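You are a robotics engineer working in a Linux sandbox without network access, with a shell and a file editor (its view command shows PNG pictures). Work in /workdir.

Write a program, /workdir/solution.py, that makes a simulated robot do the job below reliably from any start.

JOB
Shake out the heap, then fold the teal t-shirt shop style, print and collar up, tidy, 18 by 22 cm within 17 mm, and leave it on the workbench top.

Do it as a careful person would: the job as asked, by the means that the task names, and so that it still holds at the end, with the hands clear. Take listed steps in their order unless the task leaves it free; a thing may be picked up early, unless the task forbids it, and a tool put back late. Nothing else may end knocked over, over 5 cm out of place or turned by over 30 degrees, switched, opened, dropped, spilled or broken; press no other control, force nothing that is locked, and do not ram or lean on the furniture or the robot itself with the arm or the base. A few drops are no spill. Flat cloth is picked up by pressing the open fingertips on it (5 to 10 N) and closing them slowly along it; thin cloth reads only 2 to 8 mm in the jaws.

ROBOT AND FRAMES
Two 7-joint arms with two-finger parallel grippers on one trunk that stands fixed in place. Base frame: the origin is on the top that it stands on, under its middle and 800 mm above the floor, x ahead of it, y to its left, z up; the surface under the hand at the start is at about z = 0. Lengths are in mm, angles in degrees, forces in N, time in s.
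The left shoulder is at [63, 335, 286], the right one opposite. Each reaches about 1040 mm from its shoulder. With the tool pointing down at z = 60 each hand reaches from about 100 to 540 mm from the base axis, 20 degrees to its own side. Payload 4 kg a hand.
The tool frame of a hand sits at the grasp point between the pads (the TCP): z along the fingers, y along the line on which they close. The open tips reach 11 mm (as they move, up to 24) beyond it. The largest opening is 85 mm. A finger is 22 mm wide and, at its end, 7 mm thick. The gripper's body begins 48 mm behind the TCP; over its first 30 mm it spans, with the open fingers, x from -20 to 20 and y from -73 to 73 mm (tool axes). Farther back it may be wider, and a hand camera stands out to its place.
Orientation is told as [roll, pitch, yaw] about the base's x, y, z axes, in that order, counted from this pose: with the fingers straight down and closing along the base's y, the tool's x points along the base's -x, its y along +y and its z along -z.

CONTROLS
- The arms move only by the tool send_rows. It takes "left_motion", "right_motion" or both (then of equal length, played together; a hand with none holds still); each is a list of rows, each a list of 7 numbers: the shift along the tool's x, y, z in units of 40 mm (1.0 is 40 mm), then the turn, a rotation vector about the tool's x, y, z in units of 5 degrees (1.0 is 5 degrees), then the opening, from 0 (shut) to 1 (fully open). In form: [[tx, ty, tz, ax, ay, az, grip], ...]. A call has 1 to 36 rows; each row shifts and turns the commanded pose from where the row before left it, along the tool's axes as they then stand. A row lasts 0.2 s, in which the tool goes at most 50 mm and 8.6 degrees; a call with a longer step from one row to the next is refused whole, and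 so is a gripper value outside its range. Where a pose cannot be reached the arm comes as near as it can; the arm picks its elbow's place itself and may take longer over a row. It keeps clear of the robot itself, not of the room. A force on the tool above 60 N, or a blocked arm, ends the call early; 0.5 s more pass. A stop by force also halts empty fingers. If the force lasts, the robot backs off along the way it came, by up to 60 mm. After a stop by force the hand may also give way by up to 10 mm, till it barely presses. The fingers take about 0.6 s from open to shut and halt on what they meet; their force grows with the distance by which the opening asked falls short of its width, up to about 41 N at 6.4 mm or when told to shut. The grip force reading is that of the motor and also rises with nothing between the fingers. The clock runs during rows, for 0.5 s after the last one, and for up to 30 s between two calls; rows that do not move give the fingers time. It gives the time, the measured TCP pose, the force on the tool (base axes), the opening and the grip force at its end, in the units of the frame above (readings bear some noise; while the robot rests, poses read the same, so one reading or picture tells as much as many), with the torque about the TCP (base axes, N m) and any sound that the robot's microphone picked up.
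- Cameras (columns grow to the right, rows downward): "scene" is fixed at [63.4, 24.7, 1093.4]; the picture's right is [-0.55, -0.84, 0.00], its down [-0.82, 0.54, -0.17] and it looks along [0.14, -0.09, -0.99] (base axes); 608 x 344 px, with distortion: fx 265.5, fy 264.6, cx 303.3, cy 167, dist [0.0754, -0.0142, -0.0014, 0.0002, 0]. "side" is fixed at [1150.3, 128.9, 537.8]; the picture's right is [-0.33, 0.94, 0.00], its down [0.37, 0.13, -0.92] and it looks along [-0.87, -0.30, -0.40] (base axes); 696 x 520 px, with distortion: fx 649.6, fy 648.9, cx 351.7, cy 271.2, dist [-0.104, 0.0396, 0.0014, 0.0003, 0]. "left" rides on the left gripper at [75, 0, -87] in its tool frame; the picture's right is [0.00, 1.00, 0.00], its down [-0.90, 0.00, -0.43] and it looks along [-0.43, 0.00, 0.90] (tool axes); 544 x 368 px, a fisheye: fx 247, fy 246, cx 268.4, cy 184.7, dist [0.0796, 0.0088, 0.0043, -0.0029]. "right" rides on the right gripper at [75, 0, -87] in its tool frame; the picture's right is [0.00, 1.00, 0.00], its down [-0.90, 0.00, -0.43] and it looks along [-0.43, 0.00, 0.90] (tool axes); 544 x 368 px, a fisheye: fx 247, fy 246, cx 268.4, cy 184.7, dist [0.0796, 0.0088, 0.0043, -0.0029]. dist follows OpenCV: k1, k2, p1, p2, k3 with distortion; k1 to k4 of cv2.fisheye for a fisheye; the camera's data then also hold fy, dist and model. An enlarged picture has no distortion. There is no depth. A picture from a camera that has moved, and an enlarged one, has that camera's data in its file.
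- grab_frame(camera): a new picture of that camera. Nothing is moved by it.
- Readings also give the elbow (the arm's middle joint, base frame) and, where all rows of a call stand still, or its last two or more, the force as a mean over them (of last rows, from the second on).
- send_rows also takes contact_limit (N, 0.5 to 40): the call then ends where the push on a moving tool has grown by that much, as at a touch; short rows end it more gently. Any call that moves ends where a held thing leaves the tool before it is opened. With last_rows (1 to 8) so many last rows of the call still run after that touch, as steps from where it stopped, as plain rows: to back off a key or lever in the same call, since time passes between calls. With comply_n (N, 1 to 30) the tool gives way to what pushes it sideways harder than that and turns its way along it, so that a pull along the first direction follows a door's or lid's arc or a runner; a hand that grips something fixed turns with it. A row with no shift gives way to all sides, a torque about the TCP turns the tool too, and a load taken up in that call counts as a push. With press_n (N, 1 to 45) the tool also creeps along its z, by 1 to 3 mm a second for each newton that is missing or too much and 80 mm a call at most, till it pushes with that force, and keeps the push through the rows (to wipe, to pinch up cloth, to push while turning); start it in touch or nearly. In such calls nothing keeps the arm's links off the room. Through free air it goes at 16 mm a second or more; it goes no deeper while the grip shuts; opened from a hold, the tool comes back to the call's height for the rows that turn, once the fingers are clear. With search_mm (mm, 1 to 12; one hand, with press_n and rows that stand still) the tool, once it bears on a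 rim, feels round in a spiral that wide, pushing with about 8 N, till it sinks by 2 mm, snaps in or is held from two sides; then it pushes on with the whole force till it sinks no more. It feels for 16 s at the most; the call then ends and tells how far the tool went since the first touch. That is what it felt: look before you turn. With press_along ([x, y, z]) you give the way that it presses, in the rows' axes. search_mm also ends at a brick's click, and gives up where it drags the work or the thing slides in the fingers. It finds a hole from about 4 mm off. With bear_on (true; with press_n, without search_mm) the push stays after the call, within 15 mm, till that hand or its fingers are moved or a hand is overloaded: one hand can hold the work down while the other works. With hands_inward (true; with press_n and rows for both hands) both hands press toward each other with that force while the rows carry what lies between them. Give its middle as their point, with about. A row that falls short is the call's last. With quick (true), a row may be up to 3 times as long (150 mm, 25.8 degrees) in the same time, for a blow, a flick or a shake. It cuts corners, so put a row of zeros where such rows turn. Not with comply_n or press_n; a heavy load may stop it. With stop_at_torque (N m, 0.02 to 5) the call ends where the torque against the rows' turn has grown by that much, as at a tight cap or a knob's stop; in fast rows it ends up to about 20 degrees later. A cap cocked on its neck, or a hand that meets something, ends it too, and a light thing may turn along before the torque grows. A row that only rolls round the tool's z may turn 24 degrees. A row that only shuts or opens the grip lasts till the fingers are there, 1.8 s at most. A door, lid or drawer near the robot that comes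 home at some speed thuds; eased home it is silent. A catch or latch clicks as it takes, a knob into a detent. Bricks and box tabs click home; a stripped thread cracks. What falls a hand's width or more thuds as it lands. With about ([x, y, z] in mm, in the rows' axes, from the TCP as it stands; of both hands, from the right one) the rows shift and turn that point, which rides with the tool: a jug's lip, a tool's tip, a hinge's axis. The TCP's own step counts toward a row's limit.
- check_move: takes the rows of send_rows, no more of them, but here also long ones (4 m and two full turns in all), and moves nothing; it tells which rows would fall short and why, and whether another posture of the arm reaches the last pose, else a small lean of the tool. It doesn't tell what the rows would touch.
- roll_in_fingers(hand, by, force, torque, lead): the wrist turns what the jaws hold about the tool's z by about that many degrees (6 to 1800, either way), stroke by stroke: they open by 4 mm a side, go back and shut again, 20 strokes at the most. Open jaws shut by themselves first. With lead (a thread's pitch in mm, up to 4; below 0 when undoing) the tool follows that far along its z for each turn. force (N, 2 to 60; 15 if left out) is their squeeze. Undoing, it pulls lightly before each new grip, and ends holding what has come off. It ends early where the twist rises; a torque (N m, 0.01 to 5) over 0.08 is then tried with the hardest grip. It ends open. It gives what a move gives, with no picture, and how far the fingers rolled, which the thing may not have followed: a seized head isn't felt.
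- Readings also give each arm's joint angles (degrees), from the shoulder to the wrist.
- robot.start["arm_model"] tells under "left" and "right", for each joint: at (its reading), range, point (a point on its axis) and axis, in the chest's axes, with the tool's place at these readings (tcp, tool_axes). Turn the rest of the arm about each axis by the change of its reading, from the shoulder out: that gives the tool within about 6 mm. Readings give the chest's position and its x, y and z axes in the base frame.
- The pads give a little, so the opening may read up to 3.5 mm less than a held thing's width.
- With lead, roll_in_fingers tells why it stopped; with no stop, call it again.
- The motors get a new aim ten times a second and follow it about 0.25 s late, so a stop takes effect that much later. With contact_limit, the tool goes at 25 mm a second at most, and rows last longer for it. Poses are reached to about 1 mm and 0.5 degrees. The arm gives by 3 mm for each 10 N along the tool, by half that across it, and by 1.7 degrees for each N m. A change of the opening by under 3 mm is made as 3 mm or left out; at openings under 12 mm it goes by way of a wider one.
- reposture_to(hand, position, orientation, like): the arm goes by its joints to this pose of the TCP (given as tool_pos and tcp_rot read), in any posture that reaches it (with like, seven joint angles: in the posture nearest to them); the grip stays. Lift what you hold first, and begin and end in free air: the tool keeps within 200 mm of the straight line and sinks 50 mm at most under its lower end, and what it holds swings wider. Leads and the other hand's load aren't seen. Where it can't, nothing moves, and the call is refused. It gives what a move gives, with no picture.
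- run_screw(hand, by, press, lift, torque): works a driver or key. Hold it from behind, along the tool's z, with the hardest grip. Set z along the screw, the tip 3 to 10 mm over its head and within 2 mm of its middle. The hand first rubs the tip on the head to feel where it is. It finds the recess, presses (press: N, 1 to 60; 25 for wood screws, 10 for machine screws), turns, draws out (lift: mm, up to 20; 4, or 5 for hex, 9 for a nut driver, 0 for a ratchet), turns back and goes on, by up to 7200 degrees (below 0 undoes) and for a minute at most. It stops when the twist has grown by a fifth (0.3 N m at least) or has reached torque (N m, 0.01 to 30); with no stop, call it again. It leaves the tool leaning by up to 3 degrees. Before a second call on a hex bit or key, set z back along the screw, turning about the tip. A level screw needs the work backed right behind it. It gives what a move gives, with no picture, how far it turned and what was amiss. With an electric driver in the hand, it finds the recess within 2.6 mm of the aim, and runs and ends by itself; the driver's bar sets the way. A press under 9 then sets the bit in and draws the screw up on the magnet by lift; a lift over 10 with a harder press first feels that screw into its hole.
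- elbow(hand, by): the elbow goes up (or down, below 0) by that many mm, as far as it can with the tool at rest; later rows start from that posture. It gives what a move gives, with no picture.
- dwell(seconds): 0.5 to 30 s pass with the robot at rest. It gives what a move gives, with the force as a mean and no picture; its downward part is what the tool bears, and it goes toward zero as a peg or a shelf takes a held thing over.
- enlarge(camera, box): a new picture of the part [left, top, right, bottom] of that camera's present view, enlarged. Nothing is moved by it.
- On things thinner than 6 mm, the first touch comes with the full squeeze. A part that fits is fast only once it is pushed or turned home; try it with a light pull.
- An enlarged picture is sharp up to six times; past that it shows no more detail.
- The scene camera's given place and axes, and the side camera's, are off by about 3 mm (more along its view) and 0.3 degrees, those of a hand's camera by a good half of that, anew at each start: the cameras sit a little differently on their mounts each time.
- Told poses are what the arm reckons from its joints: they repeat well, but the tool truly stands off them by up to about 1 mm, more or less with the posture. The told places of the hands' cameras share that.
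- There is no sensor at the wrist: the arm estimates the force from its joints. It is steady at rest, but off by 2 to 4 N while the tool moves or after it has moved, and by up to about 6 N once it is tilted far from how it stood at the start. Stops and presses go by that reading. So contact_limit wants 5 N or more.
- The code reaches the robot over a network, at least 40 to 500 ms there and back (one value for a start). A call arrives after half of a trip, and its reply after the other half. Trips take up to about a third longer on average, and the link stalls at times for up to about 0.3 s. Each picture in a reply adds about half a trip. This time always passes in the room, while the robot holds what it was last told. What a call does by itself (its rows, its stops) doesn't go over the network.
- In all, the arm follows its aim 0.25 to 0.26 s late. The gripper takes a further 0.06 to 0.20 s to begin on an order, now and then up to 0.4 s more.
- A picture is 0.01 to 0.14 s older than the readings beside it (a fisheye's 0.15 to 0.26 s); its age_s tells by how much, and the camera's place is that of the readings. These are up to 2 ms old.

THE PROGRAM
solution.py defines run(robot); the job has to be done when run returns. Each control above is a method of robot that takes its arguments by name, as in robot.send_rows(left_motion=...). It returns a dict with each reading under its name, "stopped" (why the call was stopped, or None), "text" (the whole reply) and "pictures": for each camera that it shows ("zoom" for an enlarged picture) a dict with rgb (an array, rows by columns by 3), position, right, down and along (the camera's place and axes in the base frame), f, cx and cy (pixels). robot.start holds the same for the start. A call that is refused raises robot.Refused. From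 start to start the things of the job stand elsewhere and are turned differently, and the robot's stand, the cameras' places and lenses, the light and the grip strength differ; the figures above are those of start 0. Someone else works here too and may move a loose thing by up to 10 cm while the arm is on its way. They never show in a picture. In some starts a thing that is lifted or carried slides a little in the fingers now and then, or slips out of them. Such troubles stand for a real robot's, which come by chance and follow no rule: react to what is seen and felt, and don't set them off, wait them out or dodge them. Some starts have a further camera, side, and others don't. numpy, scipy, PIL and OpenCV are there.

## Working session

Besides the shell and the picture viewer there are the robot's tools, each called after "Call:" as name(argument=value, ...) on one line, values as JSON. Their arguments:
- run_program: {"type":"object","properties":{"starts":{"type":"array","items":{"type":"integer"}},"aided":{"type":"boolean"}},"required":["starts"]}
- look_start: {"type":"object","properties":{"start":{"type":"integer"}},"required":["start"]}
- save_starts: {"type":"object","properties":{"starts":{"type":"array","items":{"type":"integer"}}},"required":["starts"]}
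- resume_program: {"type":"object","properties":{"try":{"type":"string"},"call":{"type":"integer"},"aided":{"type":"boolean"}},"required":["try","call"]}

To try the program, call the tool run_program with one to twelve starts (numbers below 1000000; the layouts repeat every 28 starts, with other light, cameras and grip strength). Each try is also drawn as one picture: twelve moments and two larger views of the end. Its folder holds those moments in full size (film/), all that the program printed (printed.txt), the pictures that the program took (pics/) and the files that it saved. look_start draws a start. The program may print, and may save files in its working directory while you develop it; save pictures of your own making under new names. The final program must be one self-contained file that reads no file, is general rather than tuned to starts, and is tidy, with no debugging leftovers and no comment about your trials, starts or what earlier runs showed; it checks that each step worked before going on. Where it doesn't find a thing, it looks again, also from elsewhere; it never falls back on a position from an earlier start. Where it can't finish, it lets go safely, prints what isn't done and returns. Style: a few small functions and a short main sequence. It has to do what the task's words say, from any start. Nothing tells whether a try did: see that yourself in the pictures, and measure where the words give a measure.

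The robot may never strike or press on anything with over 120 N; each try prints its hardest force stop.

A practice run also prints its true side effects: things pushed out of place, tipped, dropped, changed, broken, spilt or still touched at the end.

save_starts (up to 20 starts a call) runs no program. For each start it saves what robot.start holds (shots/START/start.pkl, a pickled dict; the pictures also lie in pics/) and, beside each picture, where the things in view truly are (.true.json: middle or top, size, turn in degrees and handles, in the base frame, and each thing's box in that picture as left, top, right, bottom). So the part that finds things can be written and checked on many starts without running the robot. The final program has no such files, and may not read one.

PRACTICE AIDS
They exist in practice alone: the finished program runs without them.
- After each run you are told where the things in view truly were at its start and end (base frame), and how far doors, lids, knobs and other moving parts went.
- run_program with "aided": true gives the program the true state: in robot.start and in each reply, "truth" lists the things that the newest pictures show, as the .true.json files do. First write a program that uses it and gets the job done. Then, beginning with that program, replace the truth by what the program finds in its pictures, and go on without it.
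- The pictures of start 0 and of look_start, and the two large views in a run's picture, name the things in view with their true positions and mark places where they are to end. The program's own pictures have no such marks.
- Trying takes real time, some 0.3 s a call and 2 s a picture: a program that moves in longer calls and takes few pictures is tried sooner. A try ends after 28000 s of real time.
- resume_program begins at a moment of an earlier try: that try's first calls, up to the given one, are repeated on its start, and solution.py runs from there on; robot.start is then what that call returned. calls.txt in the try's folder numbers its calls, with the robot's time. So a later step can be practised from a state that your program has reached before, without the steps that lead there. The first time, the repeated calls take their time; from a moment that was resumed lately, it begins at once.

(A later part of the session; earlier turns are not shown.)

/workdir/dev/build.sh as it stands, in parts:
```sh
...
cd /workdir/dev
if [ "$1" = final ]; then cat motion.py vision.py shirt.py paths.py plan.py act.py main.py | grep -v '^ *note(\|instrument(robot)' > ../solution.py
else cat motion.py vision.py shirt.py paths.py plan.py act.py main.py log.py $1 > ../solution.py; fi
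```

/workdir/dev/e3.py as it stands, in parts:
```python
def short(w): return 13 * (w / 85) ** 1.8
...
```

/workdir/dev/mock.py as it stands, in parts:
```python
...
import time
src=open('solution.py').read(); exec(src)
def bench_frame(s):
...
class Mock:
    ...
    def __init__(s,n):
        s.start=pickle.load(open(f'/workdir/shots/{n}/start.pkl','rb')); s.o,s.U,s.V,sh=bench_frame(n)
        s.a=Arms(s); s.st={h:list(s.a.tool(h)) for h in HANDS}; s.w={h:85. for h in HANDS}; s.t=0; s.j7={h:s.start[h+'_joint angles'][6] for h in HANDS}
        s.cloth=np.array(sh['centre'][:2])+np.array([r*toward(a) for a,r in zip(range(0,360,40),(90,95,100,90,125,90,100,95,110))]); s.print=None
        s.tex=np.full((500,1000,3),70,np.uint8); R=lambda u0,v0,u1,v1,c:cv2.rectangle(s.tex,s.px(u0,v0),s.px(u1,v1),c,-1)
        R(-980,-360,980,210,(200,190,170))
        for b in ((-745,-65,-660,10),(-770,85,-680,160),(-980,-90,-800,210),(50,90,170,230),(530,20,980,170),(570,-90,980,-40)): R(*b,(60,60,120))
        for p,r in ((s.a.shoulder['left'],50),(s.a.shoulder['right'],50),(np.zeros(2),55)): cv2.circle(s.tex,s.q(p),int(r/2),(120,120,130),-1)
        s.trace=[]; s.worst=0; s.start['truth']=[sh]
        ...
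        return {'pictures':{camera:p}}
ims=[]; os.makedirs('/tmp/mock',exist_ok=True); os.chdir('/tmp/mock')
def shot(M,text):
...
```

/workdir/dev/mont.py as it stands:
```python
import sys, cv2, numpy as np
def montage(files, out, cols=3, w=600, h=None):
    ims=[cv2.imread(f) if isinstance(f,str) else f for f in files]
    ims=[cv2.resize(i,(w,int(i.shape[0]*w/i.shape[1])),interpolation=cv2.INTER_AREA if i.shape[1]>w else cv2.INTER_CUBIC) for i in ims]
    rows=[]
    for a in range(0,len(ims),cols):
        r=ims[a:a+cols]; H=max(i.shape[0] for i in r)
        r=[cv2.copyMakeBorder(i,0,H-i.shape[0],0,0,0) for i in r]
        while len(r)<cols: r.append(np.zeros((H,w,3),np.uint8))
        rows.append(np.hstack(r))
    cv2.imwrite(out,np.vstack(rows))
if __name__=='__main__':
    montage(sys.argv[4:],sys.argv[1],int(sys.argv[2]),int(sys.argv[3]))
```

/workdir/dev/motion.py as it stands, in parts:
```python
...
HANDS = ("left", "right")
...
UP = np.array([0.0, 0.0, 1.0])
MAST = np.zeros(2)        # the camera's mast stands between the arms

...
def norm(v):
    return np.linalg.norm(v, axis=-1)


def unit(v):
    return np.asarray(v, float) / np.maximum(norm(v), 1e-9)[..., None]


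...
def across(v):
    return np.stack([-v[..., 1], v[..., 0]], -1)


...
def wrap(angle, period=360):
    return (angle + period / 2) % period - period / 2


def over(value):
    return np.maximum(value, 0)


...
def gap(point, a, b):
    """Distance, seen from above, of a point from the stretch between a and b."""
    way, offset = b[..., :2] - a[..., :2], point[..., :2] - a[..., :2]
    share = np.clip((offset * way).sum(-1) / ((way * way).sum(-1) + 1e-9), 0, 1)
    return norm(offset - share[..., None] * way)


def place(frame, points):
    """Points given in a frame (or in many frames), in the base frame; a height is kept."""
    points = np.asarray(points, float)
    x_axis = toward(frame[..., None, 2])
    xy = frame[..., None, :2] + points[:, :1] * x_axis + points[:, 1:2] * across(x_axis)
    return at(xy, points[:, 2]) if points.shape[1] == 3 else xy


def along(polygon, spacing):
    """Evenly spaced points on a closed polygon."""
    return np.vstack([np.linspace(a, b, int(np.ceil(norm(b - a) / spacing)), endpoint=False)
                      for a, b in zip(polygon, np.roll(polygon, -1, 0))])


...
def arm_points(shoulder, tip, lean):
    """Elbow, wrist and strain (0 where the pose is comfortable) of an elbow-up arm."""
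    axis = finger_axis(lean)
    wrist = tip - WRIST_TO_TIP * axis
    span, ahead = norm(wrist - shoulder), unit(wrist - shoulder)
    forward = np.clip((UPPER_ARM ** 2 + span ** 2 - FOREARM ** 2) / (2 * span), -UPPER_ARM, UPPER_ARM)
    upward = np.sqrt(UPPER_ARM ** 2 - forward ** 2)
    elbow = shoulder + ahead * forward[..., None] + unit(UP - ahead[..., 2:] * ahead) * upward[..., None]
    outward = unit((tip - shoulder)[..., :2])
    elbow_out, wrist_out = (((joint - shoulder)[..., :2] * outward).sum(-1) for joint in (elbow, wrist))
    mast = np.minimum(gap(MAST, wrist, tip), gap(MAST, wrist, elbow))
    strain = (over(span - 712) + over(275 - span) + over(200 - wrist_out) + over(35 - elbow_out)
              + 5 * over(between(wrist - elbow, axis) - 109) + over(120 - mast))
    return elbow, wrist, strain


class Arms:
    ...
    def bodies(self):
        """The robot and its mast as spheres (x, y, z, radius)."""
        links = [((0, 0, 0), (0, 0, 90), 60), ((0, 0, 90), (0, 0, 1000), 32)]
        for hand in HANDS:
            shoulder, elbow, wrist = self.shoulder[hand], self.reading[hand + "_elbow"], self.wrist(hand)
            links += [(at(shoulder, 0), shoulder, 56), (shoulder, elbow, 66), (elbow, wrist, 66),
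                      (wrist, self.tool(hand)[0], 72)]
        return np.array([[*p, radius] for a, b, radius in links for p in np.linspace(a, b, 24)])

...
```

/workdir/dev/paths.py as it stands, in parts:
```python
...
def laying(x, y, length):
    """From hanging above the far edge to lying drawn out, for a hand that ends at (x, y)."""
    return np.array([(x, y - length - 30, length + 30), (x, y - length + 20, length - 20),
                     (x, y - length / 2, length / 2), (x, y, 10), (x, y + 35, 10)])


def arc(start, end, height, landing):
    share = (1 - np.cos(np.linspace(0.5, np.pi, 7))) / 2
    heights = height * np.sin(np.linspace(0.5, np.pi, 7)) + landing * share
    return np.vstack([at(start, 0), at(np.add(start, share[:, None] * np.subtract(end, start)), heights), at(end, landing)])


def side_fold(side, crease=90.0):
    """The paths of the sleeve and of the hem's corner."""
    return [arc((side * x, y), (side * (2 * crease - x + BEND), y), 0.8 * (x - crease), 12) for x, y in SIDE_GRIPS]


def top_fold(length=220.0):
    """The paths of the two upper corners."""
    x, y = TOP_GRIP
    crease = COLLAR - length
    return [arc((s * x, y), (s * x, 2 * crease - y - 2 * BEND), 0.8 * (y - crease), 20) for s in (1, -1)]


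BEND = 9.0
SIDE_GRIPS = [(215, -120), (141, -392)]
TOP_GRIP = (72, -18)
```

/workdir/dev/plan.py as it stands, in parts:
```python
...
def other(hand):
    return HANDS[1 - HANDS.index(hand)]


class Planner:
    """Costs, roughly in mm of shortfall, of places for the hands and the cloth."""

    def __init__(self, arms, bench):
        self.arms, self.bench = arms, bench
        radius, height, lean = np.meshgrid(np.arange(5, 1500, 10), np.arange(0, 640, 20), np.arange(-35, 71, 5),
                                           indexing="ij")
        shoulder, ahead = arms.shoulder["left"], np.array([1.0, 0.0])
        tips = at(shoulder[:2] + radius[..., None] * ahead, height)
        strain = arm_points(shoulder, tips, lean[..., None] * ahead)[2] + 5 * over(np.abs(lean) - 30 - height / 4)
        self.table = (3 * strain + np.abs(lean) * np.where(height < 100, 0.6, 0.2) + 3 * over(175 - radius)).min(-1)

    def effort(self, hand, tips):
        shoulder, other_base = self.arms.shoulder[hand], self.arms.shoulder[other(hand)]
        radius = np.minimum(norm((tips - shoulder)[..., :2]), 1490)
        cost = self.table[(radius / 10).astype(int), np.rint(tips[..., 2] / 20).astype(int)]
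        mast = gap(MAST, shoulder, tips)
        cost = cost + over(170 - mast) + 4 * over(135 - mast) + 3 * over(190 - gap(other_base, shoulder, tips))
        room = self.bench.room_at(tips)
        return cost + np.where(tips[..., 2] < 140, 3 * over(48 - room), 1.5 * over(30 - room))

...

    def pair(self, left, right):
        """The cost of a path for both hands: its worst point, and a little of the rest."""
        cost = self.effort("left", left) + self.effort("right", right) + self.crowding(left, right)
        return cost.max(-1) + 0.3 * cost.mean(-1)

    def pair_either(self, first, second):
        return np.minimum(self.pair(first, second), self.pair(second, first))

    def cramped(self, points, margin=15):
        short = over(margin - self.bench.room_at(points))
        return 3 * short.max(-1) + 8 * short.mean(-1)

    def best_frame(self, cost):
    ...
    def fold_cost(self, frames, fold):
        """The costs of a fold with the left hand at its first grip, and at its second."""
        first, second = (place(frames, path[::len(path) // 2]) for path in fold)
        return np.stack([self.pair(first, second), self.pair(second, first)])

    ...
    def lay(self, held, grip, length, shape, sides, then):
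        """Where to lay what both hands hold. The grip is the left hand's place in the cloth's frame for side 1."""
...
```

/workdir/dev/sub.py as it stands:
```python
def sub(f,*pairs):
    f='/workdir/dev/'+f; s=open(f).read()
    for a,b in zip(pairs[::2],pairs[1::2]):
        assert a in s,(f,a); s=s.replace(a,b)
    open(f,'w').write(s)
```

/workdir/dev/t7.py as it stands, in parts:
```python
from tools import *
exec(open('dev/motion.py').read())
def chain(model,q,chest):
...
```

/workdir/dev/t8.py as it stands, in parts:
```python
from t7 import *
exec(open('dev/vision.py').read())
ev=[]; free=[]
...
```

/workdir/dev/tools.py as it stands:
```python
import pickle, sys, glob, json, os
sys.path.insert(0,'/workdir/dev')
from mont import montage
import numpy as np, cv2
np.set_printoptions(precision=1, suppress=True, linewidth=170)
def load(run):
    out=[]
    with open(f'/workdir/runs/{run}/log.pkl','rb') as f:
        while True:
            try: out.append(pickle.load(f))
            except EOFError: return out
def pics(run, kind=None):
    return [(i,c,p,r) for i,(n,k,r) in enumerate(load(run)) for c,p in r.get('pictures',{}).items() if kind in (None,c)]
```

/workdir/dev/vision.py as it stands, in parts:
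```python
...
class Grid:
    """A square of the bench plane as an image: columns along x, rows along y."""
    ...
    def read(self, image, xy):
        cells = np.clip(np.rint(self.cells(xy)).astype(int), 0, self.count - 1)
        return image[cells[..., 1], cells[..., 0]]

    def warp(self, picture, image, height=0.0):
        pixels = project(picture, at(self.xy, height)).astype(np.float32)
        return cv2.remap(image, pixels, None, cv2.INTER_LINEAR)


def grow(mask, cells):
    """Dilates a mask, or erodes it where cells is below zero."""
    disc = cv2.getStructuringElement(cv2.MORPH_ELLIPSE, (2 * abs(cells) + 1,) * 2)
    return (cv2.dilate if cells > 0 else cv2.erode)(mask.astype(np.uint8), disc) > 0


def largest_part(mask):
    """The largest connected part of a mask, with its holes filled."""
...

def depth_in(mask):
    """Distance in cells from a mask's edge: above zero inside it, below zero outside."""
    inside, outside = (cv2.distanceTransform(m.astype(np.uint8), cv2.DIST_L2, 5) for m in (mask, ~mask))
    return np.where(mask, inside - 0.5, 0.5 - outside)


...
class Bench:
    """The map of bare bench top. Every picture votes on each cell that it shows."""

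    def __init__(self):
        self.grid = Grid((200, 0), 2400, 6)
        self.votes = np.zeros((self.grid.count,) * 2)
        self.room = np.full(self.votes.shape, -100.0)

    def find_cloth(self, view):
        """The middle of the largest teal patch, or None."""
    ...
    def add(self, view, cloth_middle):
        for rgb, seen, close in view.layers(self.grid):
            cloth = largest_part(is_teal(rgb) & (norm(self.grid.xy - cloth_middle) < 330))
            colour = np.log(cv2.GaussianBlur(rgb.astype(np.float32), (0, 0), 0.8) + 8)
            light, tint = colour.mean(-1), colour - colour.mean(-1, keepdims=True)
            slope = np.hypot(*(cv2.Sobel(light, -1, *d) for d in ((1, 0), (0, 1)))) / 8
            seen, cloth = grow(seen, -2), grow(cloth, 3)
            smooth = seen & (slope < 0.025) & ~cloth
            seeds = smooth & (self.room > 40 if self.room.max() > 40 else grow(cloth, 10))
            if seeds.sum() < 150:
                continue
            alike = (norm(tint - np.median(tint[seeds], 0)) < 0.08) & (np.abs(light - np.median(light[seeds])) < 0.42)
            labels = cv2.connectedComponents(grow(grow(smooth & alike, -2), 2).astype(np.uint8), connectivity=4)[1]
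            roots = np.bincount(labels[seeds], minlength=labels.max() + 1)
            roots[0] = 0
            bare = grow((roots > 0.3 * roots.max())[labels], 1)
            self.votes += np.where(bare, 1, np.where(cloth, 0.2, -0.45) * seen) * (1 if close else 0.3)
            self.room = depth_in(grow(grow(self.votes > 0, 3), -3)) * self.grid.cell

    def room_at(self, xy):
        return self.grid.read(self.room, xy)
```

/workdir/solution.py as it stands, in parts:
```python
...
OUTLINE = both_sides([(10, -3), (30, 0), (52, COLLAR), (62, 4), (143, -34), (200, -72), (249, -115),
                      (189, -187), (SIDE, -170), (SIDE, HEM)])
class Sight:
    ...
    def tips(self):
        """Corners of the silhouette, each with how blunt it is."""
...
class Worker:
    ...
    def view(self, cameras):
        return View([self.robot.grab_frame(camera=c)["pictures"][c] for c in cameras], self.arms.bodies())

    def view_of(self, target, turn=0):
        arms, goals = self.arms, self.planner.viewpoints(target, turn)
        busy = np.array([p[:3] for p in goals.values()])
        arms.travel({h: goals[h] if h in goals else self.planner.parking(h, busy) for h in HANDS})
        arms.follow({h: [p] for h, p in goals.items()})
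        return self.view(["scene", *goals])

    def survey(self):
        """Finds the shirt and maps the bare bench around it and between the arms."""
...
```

View /workdir/v/a.png

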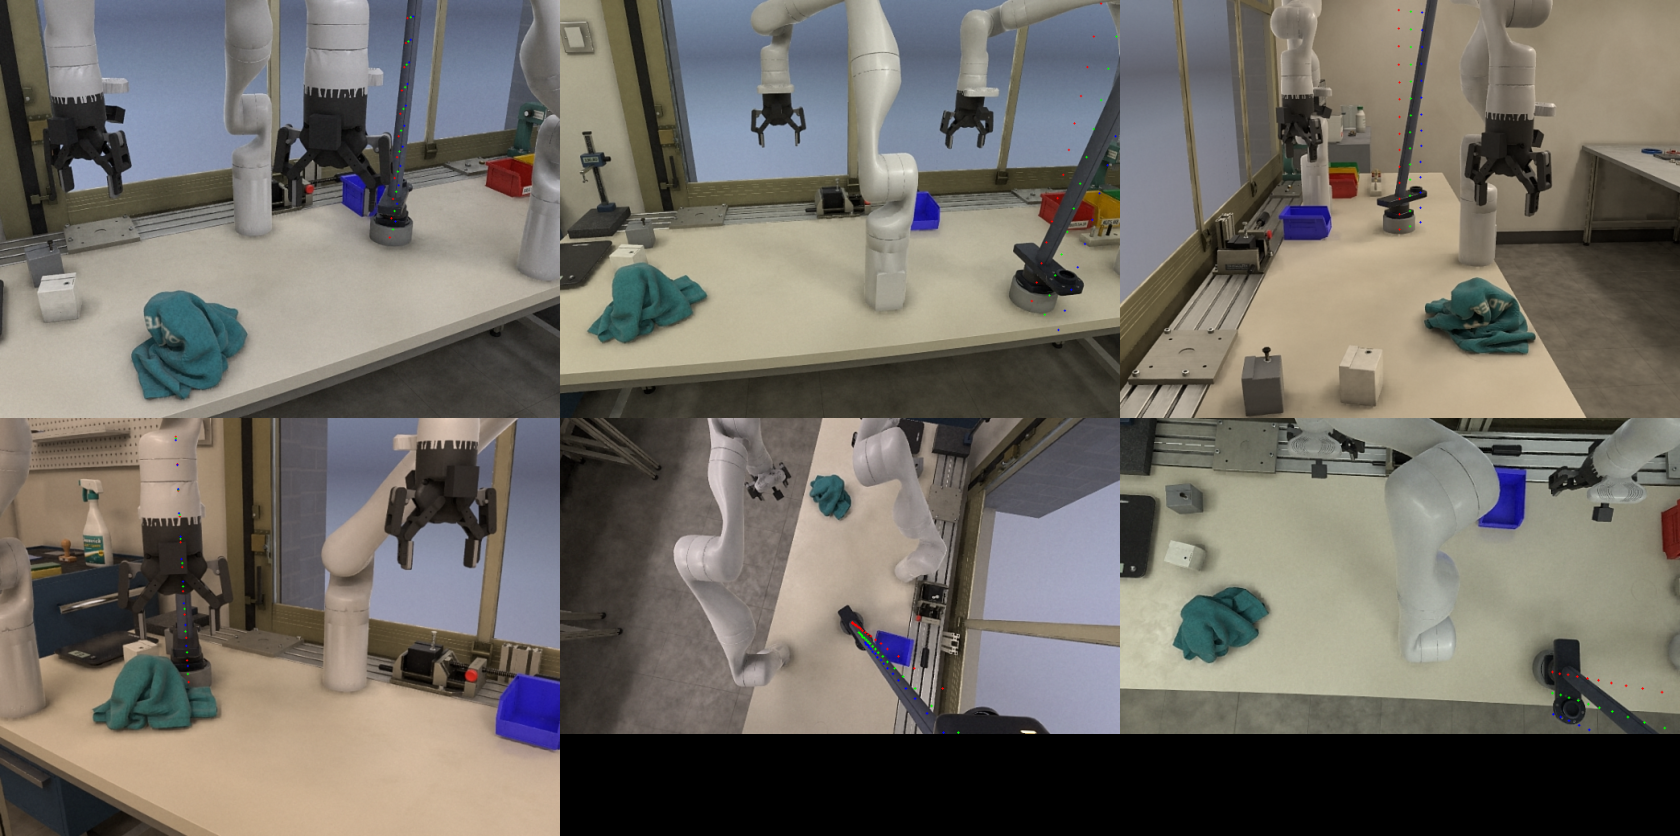

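```bash
cd /workdir
mkdir -p dev/old && cp dev/{motion,vision,shirt,paths,plan,act,main}.py dev/old/ && cat dev/sub.py && cat dev/main.py && python3 - <<'E'
import sys; sys.path.insert(0,'/workdir/dev')
from sub import sub
sub('motion.py',
"MAST = np.zeros(2)        # the camera's mast stands between the arms", "MAST = np.array([-35.0, 0.0])    # the camera's mast, where it passes the wrists",
"+ over(120 - mast))", "+ over(100 - mast))",
"links = [((0, 0, 0), (0, 0, 90), 60), ((0, 0, 90), (0, 0, 1000), 32)]", "links = [((0, 0, 0), (0, 0, 45), 52), ((35, 0, 90), (-75, 0, 90), 34), ((0, 0, 90), (-140, 0, 1000), 24)]")
sub('vision.py',
"        self.room = np.full(self.votes.shape, -100.0)", "        self.room = self.inland = np.full(self.votes.shape, -100.0)",
'''    """The map of bare bench top. Every picture votes on each cell that it shows."""''',
'''    """The map of the bench: how far a place is from any obstacle (room) and from the top's rim (inland).

    Every picture votes on each cell that it shows.
    """''',
"""            self.room = depth_in(grow(grow(self.votes > 0, 3), -3)) * self.grid.cell
""",
"""            self.votes = np.clip(self.votes, -2, 2)
            top = grow(grow(self.votes > 0, 3), -3)
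            self.room, self.inland = (depth_in(mask) * self.grid.cell for mask in (top, convex(largest_part(top))))
""",
"""        return self.grid.read(self.room, xy)""",
"""        return self.grid.read(self.room, xy)

    def inland_at(self, xy):
        return self.grid.read(self.inland, xy)""",
"def depth_in(mask):", '''def convex(mask):
    hull = np.zeros(mask.shape, np.uint8)
    if mask.any():
        cv2.fillConvexPoly(hull, cv2.convexHull(cv2.findNonZero(mask.astype(np.uint8))), 1)
    return hull > 0


def depth_in(mask):''')
E
cat > dev/t9.py <<'E'
import sys; A=sys.argv[1:]; sys.argv=sys.argv[:1]
src=open('/workdir/dev/mock.py').read().split('ims=[]; os.makedirs')[0].replace("open('solution.py').read()","''.join(open(f'/workdir/dev/{n}.py').read() for n in ('motion','vision','shirt','paths','plan','act'))")
exec(src); ims=[]
def draw(M,frame,paths,text):
    im=M.tex[...,::-1].copy(); cv2.polylines(im,[np.array([M.q(p) for p in place(frame,OUTLINE)])],True,(100,100,0),2)
    for p in paths:
        for q in place(frame,p): cv2.circle(im,M.q(q),2+int(q[2]/80),(0,0,255),1)
    im=im[110:460,120:820].copy(); cv2.putText(im,text,(5,35),0,1.2,(0,255,255),3); ims.append(im)
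for n in map(int,A):
    M=Mock(n); w=Worker(M); w.survey(); w.view_of(np.array([250.,100])); w.bench.add(w.view(['scene','left','right']),w.cloth); P=w.planner; pts=along(OUTLINE,60)
    one=lambda f,p:np.min([P.effort(h,place(f,p)).max(-1) for h in HANDS],0)
    top=arc((0,-17),(0,-410),150,20)
    sides=lambda f:sum(P.fold_cost(f,side_fold(s)).min(0) for s in (1,-1))
    c,f=P.best_frame(lambda f:sides(f)+one(f,top)+P.cramped(place(f,pts)))
    draw(M,f,side_fold(1)+side_fold(-1),f"{n} {c:.0f}: "+' '.join(f'{P.fold_cost(f,x).min():.0f}' for x in (side_fold(1),side_fold(-1),top_fold()))+f' {one(f,top):.0f} c{P.cramped(place(f,pts)):.0f}')
    L=[laying(s*120,-38,380) for s in (1,-1)]; lay=lambda f:P.pair_either(*(place(f,p) for p in L))
    c,g=P.best_frame(lambda f:lay(f)+P.cramped(place(f,pts)))
    draw(M,g,L,f"lay {c:.0f}: {lay(g):.0f} sides {sides(g):.0f}")
    c,g=P.best_frame(lambda g:lay(g)+P.cramped(place(g,pts))+0.2*norm(g[...,:2]-f[:2])+2*np.abs(wrap(g[...,2]-f[2])))
    draw(M,g,L,f"near {c:.0f}: {lay(g):.0f} c{P.cramped(place(g,pts)):.0f} sides {sides(g):.0f}")
    c,g=P.best_frame(lambda g:lay(g)+P.cramped(place(g,pts))+0.5*sides(g))
    draw(M,g,L,f"joint {c:.0f}: {lay(g):.0f} c{P.cramped(place(g,pts)):.0f} sides {sides(g):.0f}")
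montage(ims,'/workdir/v/a.png',4,425)
E
python3 - <<'E'
import sys; sys.path.insert(0,'/workdir/dev')
from sub import sub
s=open('/workdir/dev/plan.py').read()
a=s.index("    def effort(self"); b=s.index("    def pair(self")
s=s[:a]+'''    def extent(self, hand, tips):
        """How far out the arm reaches, seen from above: near its base the wrist lies beyond the fingers."""
        offset = (tips - self.arms.shoulder[hand])[..., :2]
        return self.arms.shoulder[hand][:2] + unit(offset) * np.maximum(norm(offset), 275)[..., None]

    def effort(self, hand, tips):
        shoulder, extent, low = self.arms.shoulder[hand], self.extent(hand, tips), tips[..., 2] < 140
        radius = np.minimum(norm((tips - shoulder)[..., :2]), 1490)
        mast, base = (gap(post, shoulder, extent) for post in (MAST, self.arms.shoulder[other(hand)]))
        return (self.table[(radius / 10).astype(int), np.rint(tips[..., 2] / 20).astype(int)]
                + keep_off(mast, 110) + keep_off(base, 135) + low * keep_off(norm(tips[..., :2]), 125)
                + np.where(low, 3 * over(48 - self.bench.room_at(tips)), 1.5 * over(20 - self.bench.inland_at(tips)))
                + 4 * over(-50 - self.bench.inland_at(extent)))

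    def crowding(self, left, right):
        a, b = (self.arms.shoulder[h] for h in HANDS)
        left, right = self.extent("left", left), self.extent("right", right)

        def parted(p, q, start, end):
            normal = across(end - start[:2])
            return ((p[:2] - start[:2]) * normal).sum(-1) * ((q - start[:2]) * normal).sum(-1) < 0

        apart = np.minimum(gap(left, b, right), gap(right, a, left))
        return keep_off(np.where(parted(a, left, b, right) & parted(b, right, a, left), -apart, apart), 135)

'''+s[b:]
s=s.replace('''class Planner:''','''def keep_off(distance, least):
    return 5 * over(least - distance) + 0.6 * over(least + 50 - distance)


class Planner:''')
s=s.replace("3 * over(175 - radius)).min(-1)","keep_off(radius, 140)).min(-1)")
s=s.replace('''        short = over(margin - self.bench.room_at(points))
        return 3 * short.max(-1) + 8 * short.mean(-1)''','''        short = over(margin - self.bench.room_at(points)) + over(margin - self.bench.inland_at(points))
        return 1.5 * short.max(-1) + 5 * short.mean(-1)''')
s=s.replace("< 650)]","< 800)]")
open('/workdir/dev/plan.py','w').write(s)
sub('mock.py',"R(-980,-360,980,210,","R(-980,-362,980,220,","((-745,-65,-660,10),(-770,85,-680,160),(-980,-90,-800,210),(50,90,170,230),(530,20,980,170),(570,-90,980,-40))","((-745,-65,-660,10),(-770,90,-685,160),(-980,-90,-800,220),(45,90,160,230),(525,15,980,170),(550,-90,980,-35))")
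sub('paths.py',"SIDE_GRIPS = [(215, -120), (141, -392)]","SIDE_GRIPS = [(205, -120), (141, -398)]")
E
rm -f v/a.png; time python3 dev/t9.py 0 4 2 16 6 9 17 1
```

```text
def sub(f,*pairs):
    f='/workdir/dev/'+f; s=open(f).read()
    for a,b in zip(pairs[::2],pairs[1::2]):
        assert a in s,(f,a); s=s.replace(a,b)
    open(f,'w').write(s)


# ---------------------------------------------------------------- the job

SHOULDER_LINE = along(OUTLINE, 6)[(along(OUTLINE, 6)[:, 1] > -36)]
SHOULDER_GRIP = np.array([125.0, -40.0])
HEM_GRIP = np.array([138.0, -398.0])


def flatten(worker, sight, rounds):
    last, shunned = None, []
    for _ in range(rounds):
        try:
            frame = sight.fit(OUTLINE)
            share = sight.matches(frame, along(OUTLINE, 6), 10).mean()
            face_up = sight.print_area() > 600
            shoulders = sight.matches(frame, SHOULDER_LINE).mean()
            note(f"area {sight.area} share {share:.2f} shoulders {shoulders:.2f} print {sight.print_area()} frame {frame.round()} long {norm(np.subtract(*sight.ends())):.0f} last {last}", sight, frame)
            if share > 0.8 and not face_up and last == AFTER:
                return sight, frame
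            if last == "shoulders" and AFTER == "hem" and share > 0.6 and worker.lay_face_down(frame, face_up, HEM_GRIP):
                last = "hem"
            elif shoulders > 0.75 and share > 0.35 and worker.lay_face_down(frame, face_up, SHOULDER_GRIP):
                last = "shoulders"
            elif last == "tip" and norm(np.subtract(*sight.ends())) > 400 and worker.spread_by_ends(sight):
                last = "ends"
            else:
                shunned = [worker.shake_out(sight, shunned)]
                last = "tip"
        except Trouble as trouble:
            print("Starting a step over:", trouble)
            worker.put_down()
            last = None
        sight = worker.look()
    return sight, sight.fit(OUTLINE)


def run(robot):
    robot = instrument(robot)
    worker = Worker(robot)
    sight, frame = flatten(worker, worker.survey(), 5)
    note("flat?", sight, frame)
    if sight.matches(frame, along(OUTLINE, 6), 10).mean() < 0.6:
        return
    for fold in (side_fold(1), side_fold(-1), top_fold()):
        try:
            worker.fold(frame, fold)
        except Trouble as trouble:
            print(trouble)
            worker.put_down()
        sight = worker.look()
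        note(f"rect {np.round(cv2.minAreaRect(sight.hull.astype(np.float32))[1])}", sight, frame)
real	1m1.596s
user	0m55.499s
sys	0m3.480s
```

View /workdir/v/a.png

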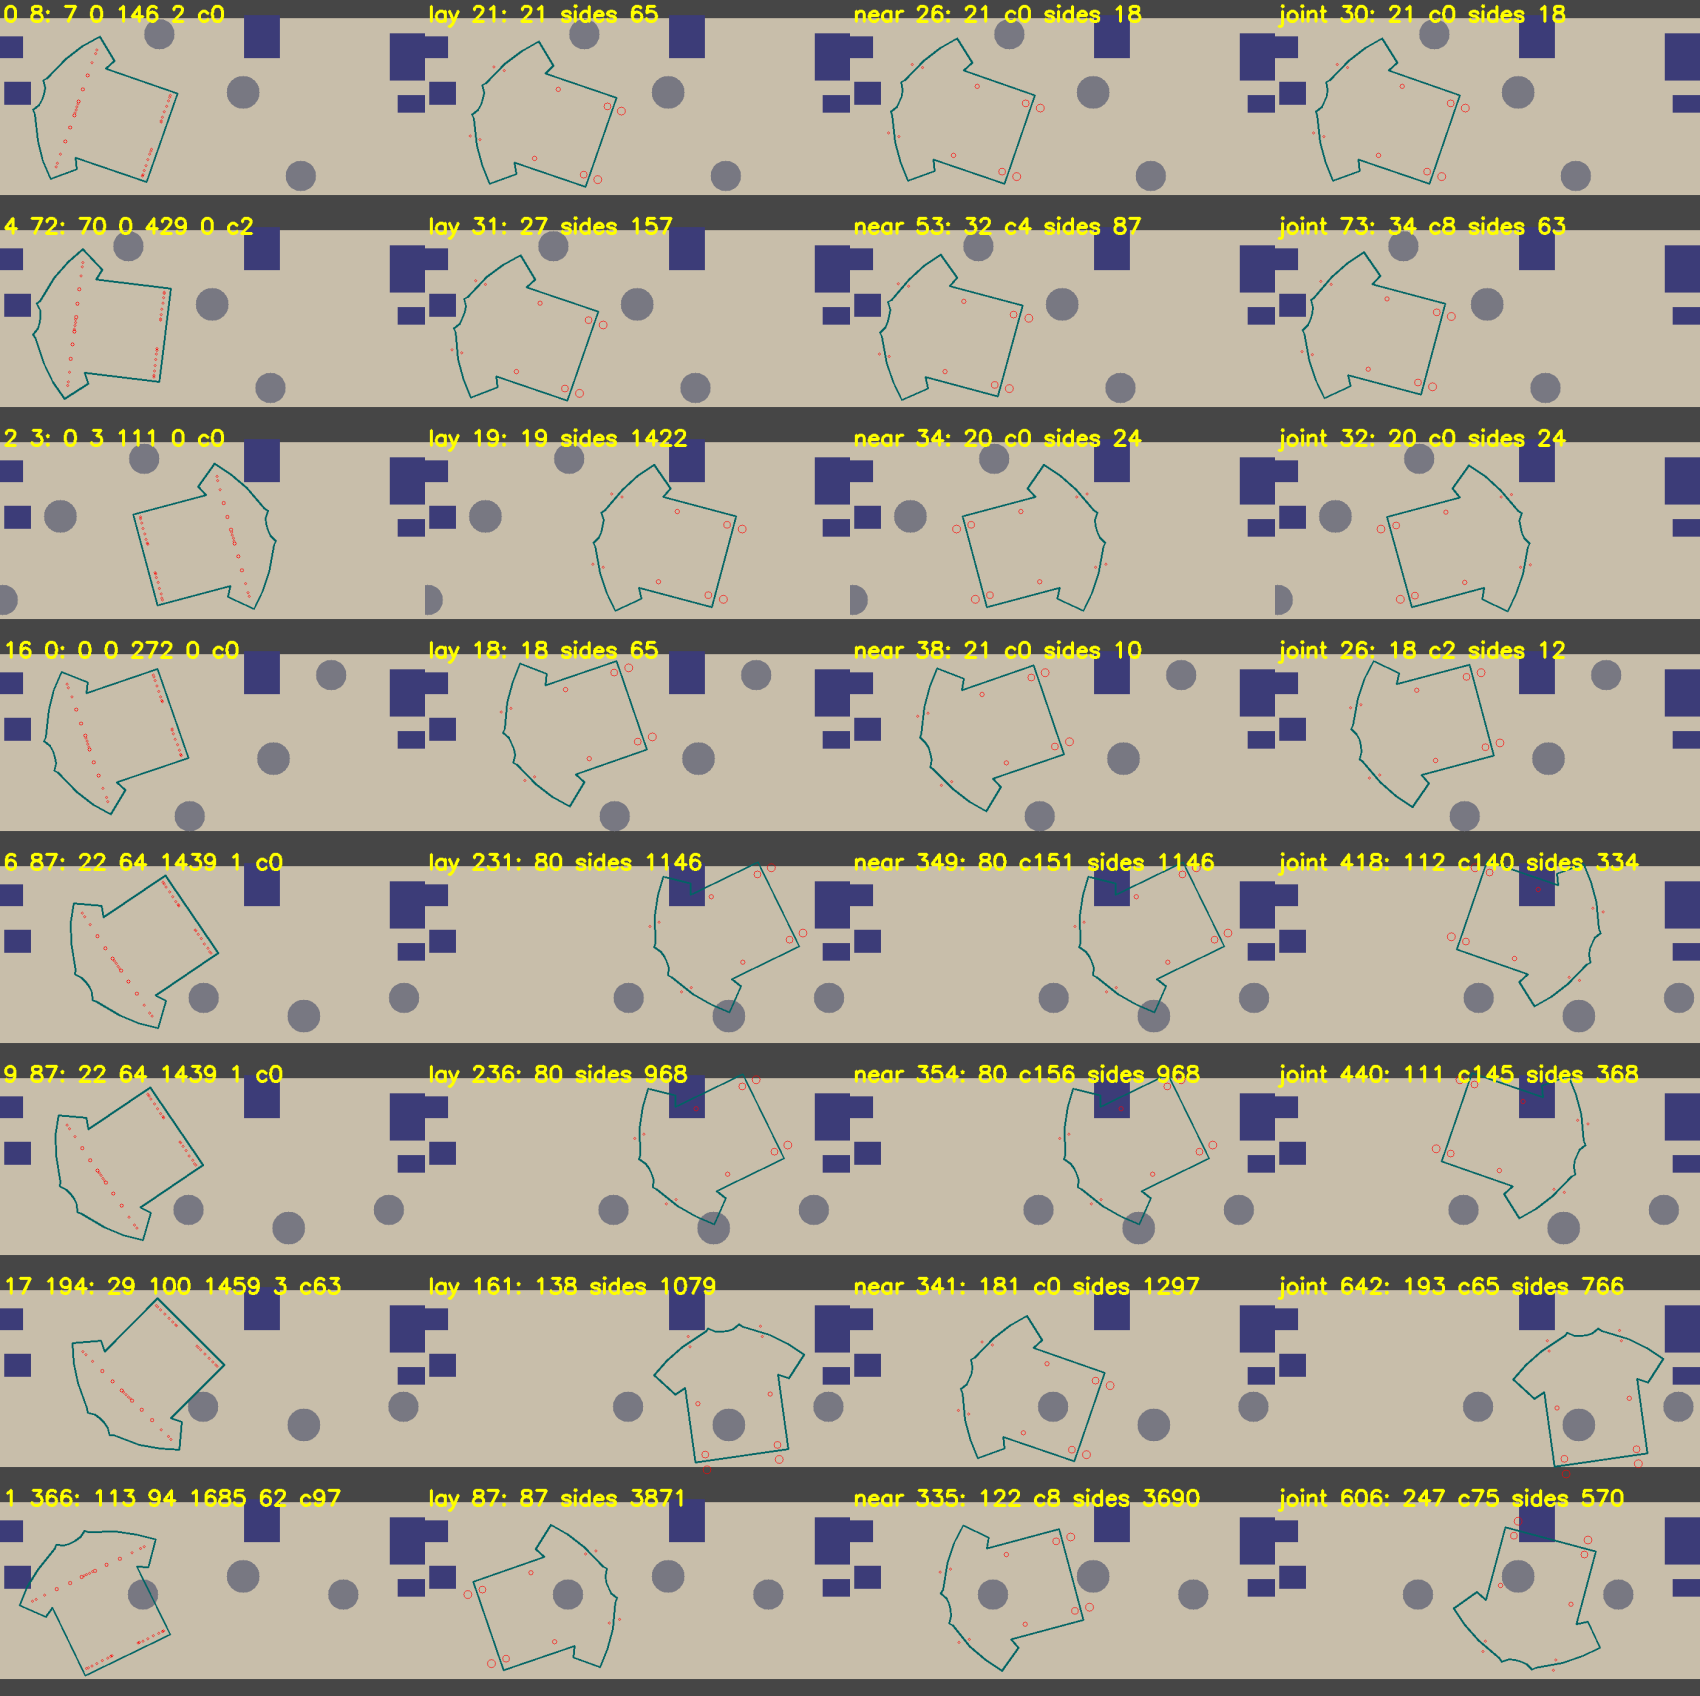

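```bash
cd /workdir && sed -n 45,85p dev/e3.py | cut -c1-200; cat > dev/t10.py <<'E'
from tools import *
exec(''.join(open(f'dev/{n}.py').read() for n in ('motion','vision','shirt')))
ims=[]
for run in sys.argv[1:]:
    row=[]
    for i,c,p,r in pics(run,'scene')[1:]:
        g=Grid((300,-200),760,2); row.append(np.ascontiguousarray(np.rot90(g.warp(p,p['rgb'],4)[::-1,:,::-1])))
    row=row[:7]; ims+=row+[np.zeros_like(row[0])]*(7-len(row))
montage(ims,'v/a.png',7,240)
E
rm -f v/a.png; python3 dev/t10.py 005_start{0,3,5,12,13,19}
```

```text
    shake(a, HANDS, 50, 2)
    robot.grab_frame(camera='side')
    a.follow({h: [a.reach(h, at(S + sg[h] * line * d / 2 - n * 60, H + 20)), a.reach(h, at(S + sg[h] * line * d / 2 + n * 60, H * 0.55)), a.reach(h, at(S + sg[h] * line * d / 2 + n * H * 0.7, 70)), a.
    robot.grab_frame(camera='side')
    a.follow({h: [a.now(h) + [0, 0, 1, 0, 0, 0, 40], a.now(h) + [0, 0, 2, 0, 0, 0, 40], a.now(h) + [0, 0, 3, 0, 0, 0, 40], a.reach(h, a.now(h)[:3] + [0, 0, 120], opening=40), a.reach(h, PARK[h], openi
PARK = {'left': [430, 250, 250], 'right': [350, -620, 250]}
U = toward(135); V = toward(225)
def run(robot):
    robot = Logged(robot); a = Arms(robot)
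    t = shirt_truth(robot.start)
    c = np.array(t['centre']); oc = np.array(t['own_corners'])
    k = {(549, -244): 0, (582, -325): 1, (586, -296): 2, (614, -310): 3, (580, -326): 4, (513, -303): 5, (586, -309): 6}[(int(c[0]), int(c[1]))]
    if k == 1:
        for w in (85, 70, 55, 40, 25, 0):
            a.follow({'left': [a.reach('left', [250, 50, 30], 130, opening=w), a.reach('left', [250, 50, -short(w) + 6], 130, opening=w)]})
            a.follow({'left': [a.reach('left', [250, 50, -25], 130)]}, step=3, contact_limit=6)
    i = 2 if k % 2 == 0 else 3
    P = oc[i][:2]; d = unit(c[:2] - P)
    a.follow({'left': [a.reach('left', PARK['left'], 160)], 'right': [a.reach('right', [480, -300, 220], 170)]})
    pinch(a, {'right': (P + d * 15, d)})
    S = np.array([500., -370])
    a.follow({'right': [a.reach('right', a.now('right')[:3] + [0, 0, 250]), a.reach('right', at(S + U * 80, 600))]})
    shake(a, ['right'])
    a.follow({'right': [a.reach('right', at(S, 490)), a.reach('right', at(S + U * 130, 300)), a.reach('right', at(S + U * 470, 15))]})
    a.follow({'right': [a.now('right') + [0, 0, z, 0, 0, 0, 40] for z in (1, 2, 3, 120)] + [a.reach('right', PARK['right'], opening=40)]})
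    t = zoom(robot, [330, -180, 0], 300); oc = np.array(t['own_corners'])[:, :2]
    j = np.argmax(norm(oc - oc[i])); line = unit(oc[i] - oc[j])
    pinch(a, {'left': (oc[i] - line * 12, line), 'right': (oc[j] + line * 15, line)})
    stretch_lay(robot, a, np.array([340., -150]), U, V if k < 3 else -V, 300)
    t = zoom(robot, [330, -180, 0], 300); oc = np.array(t['own_corners'])[:, :2]
    robot.grab_frame(camera='side')
    rest = [m for m in range(4) if m not in (i, j)]
    m = rest[np.argmax([abs((oc[m] - oc[i]) @ V) for m in rest])]
    keep = i if (i < 2) != (m < 2) else j
    l, r = (keep, m) if keep == i else (m, keep)
    cen = oc.mean(0)
    robot.say('pair', l, r)
    pinch(a, {h: (oc[q] + unit(cen - oc[q]) * 15, unit(cen - oc[q])) for h, q in (('left', l), ('right', r))})
    stretch_lay(robot, a, np.array([330., -160]), U, V, 400)
    t = zoom(robot, [330, -180, 0], 300)
    robot.grab_frame(camera='side')Traceback (most recent call last):
  File "/workdir/dev/t10.py", line 8, in <module>
    row=row[:7]; ims+=row+[np.zeros_like(row[0])]*(7-len(row))
                                         ~~~^^^
IndexError: list index out of range
```

View /workdir/v/a.png

```text
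The path /workdir/v/a.png does not exist. Please provide a valid path.
```

```bash
cd /workdir && python3 - <<'E'
import sys; sys.path.insert(0,'/workdir/dev')
from tools import *
ims=[]
for s in (0,3,5,12,13,19):
    row=[p['rgb'][...,::-1] for i,c,p,r in pics(f'005_start{s}','zoom')]
    print(s,len(row),[ [t.get('lies_open') for t in r.get('truth',[]) if 'shirt' in t['name']] for i,c,p,r in pics(f'005_start{s}','zoom')])
    row=row[-2:]; ims+=row+[np.zeros((300,300,3),np.uint8)]*(2-len(row))
montage(ims,'v/a.png',6,280)
E
```

```text
0 3 [[0.38], [0.62], [0.71]]
3 3 [[0.42], [0.53], [0.46]]
5 3 [[0.35], [0.63], [0.82]]
12 3 [[0.4], [0.37], [0.38]]
13 3 [[0.36], [0.63], [0.88]]
19 3 [[0.37], [0.49], [0.54]]
```

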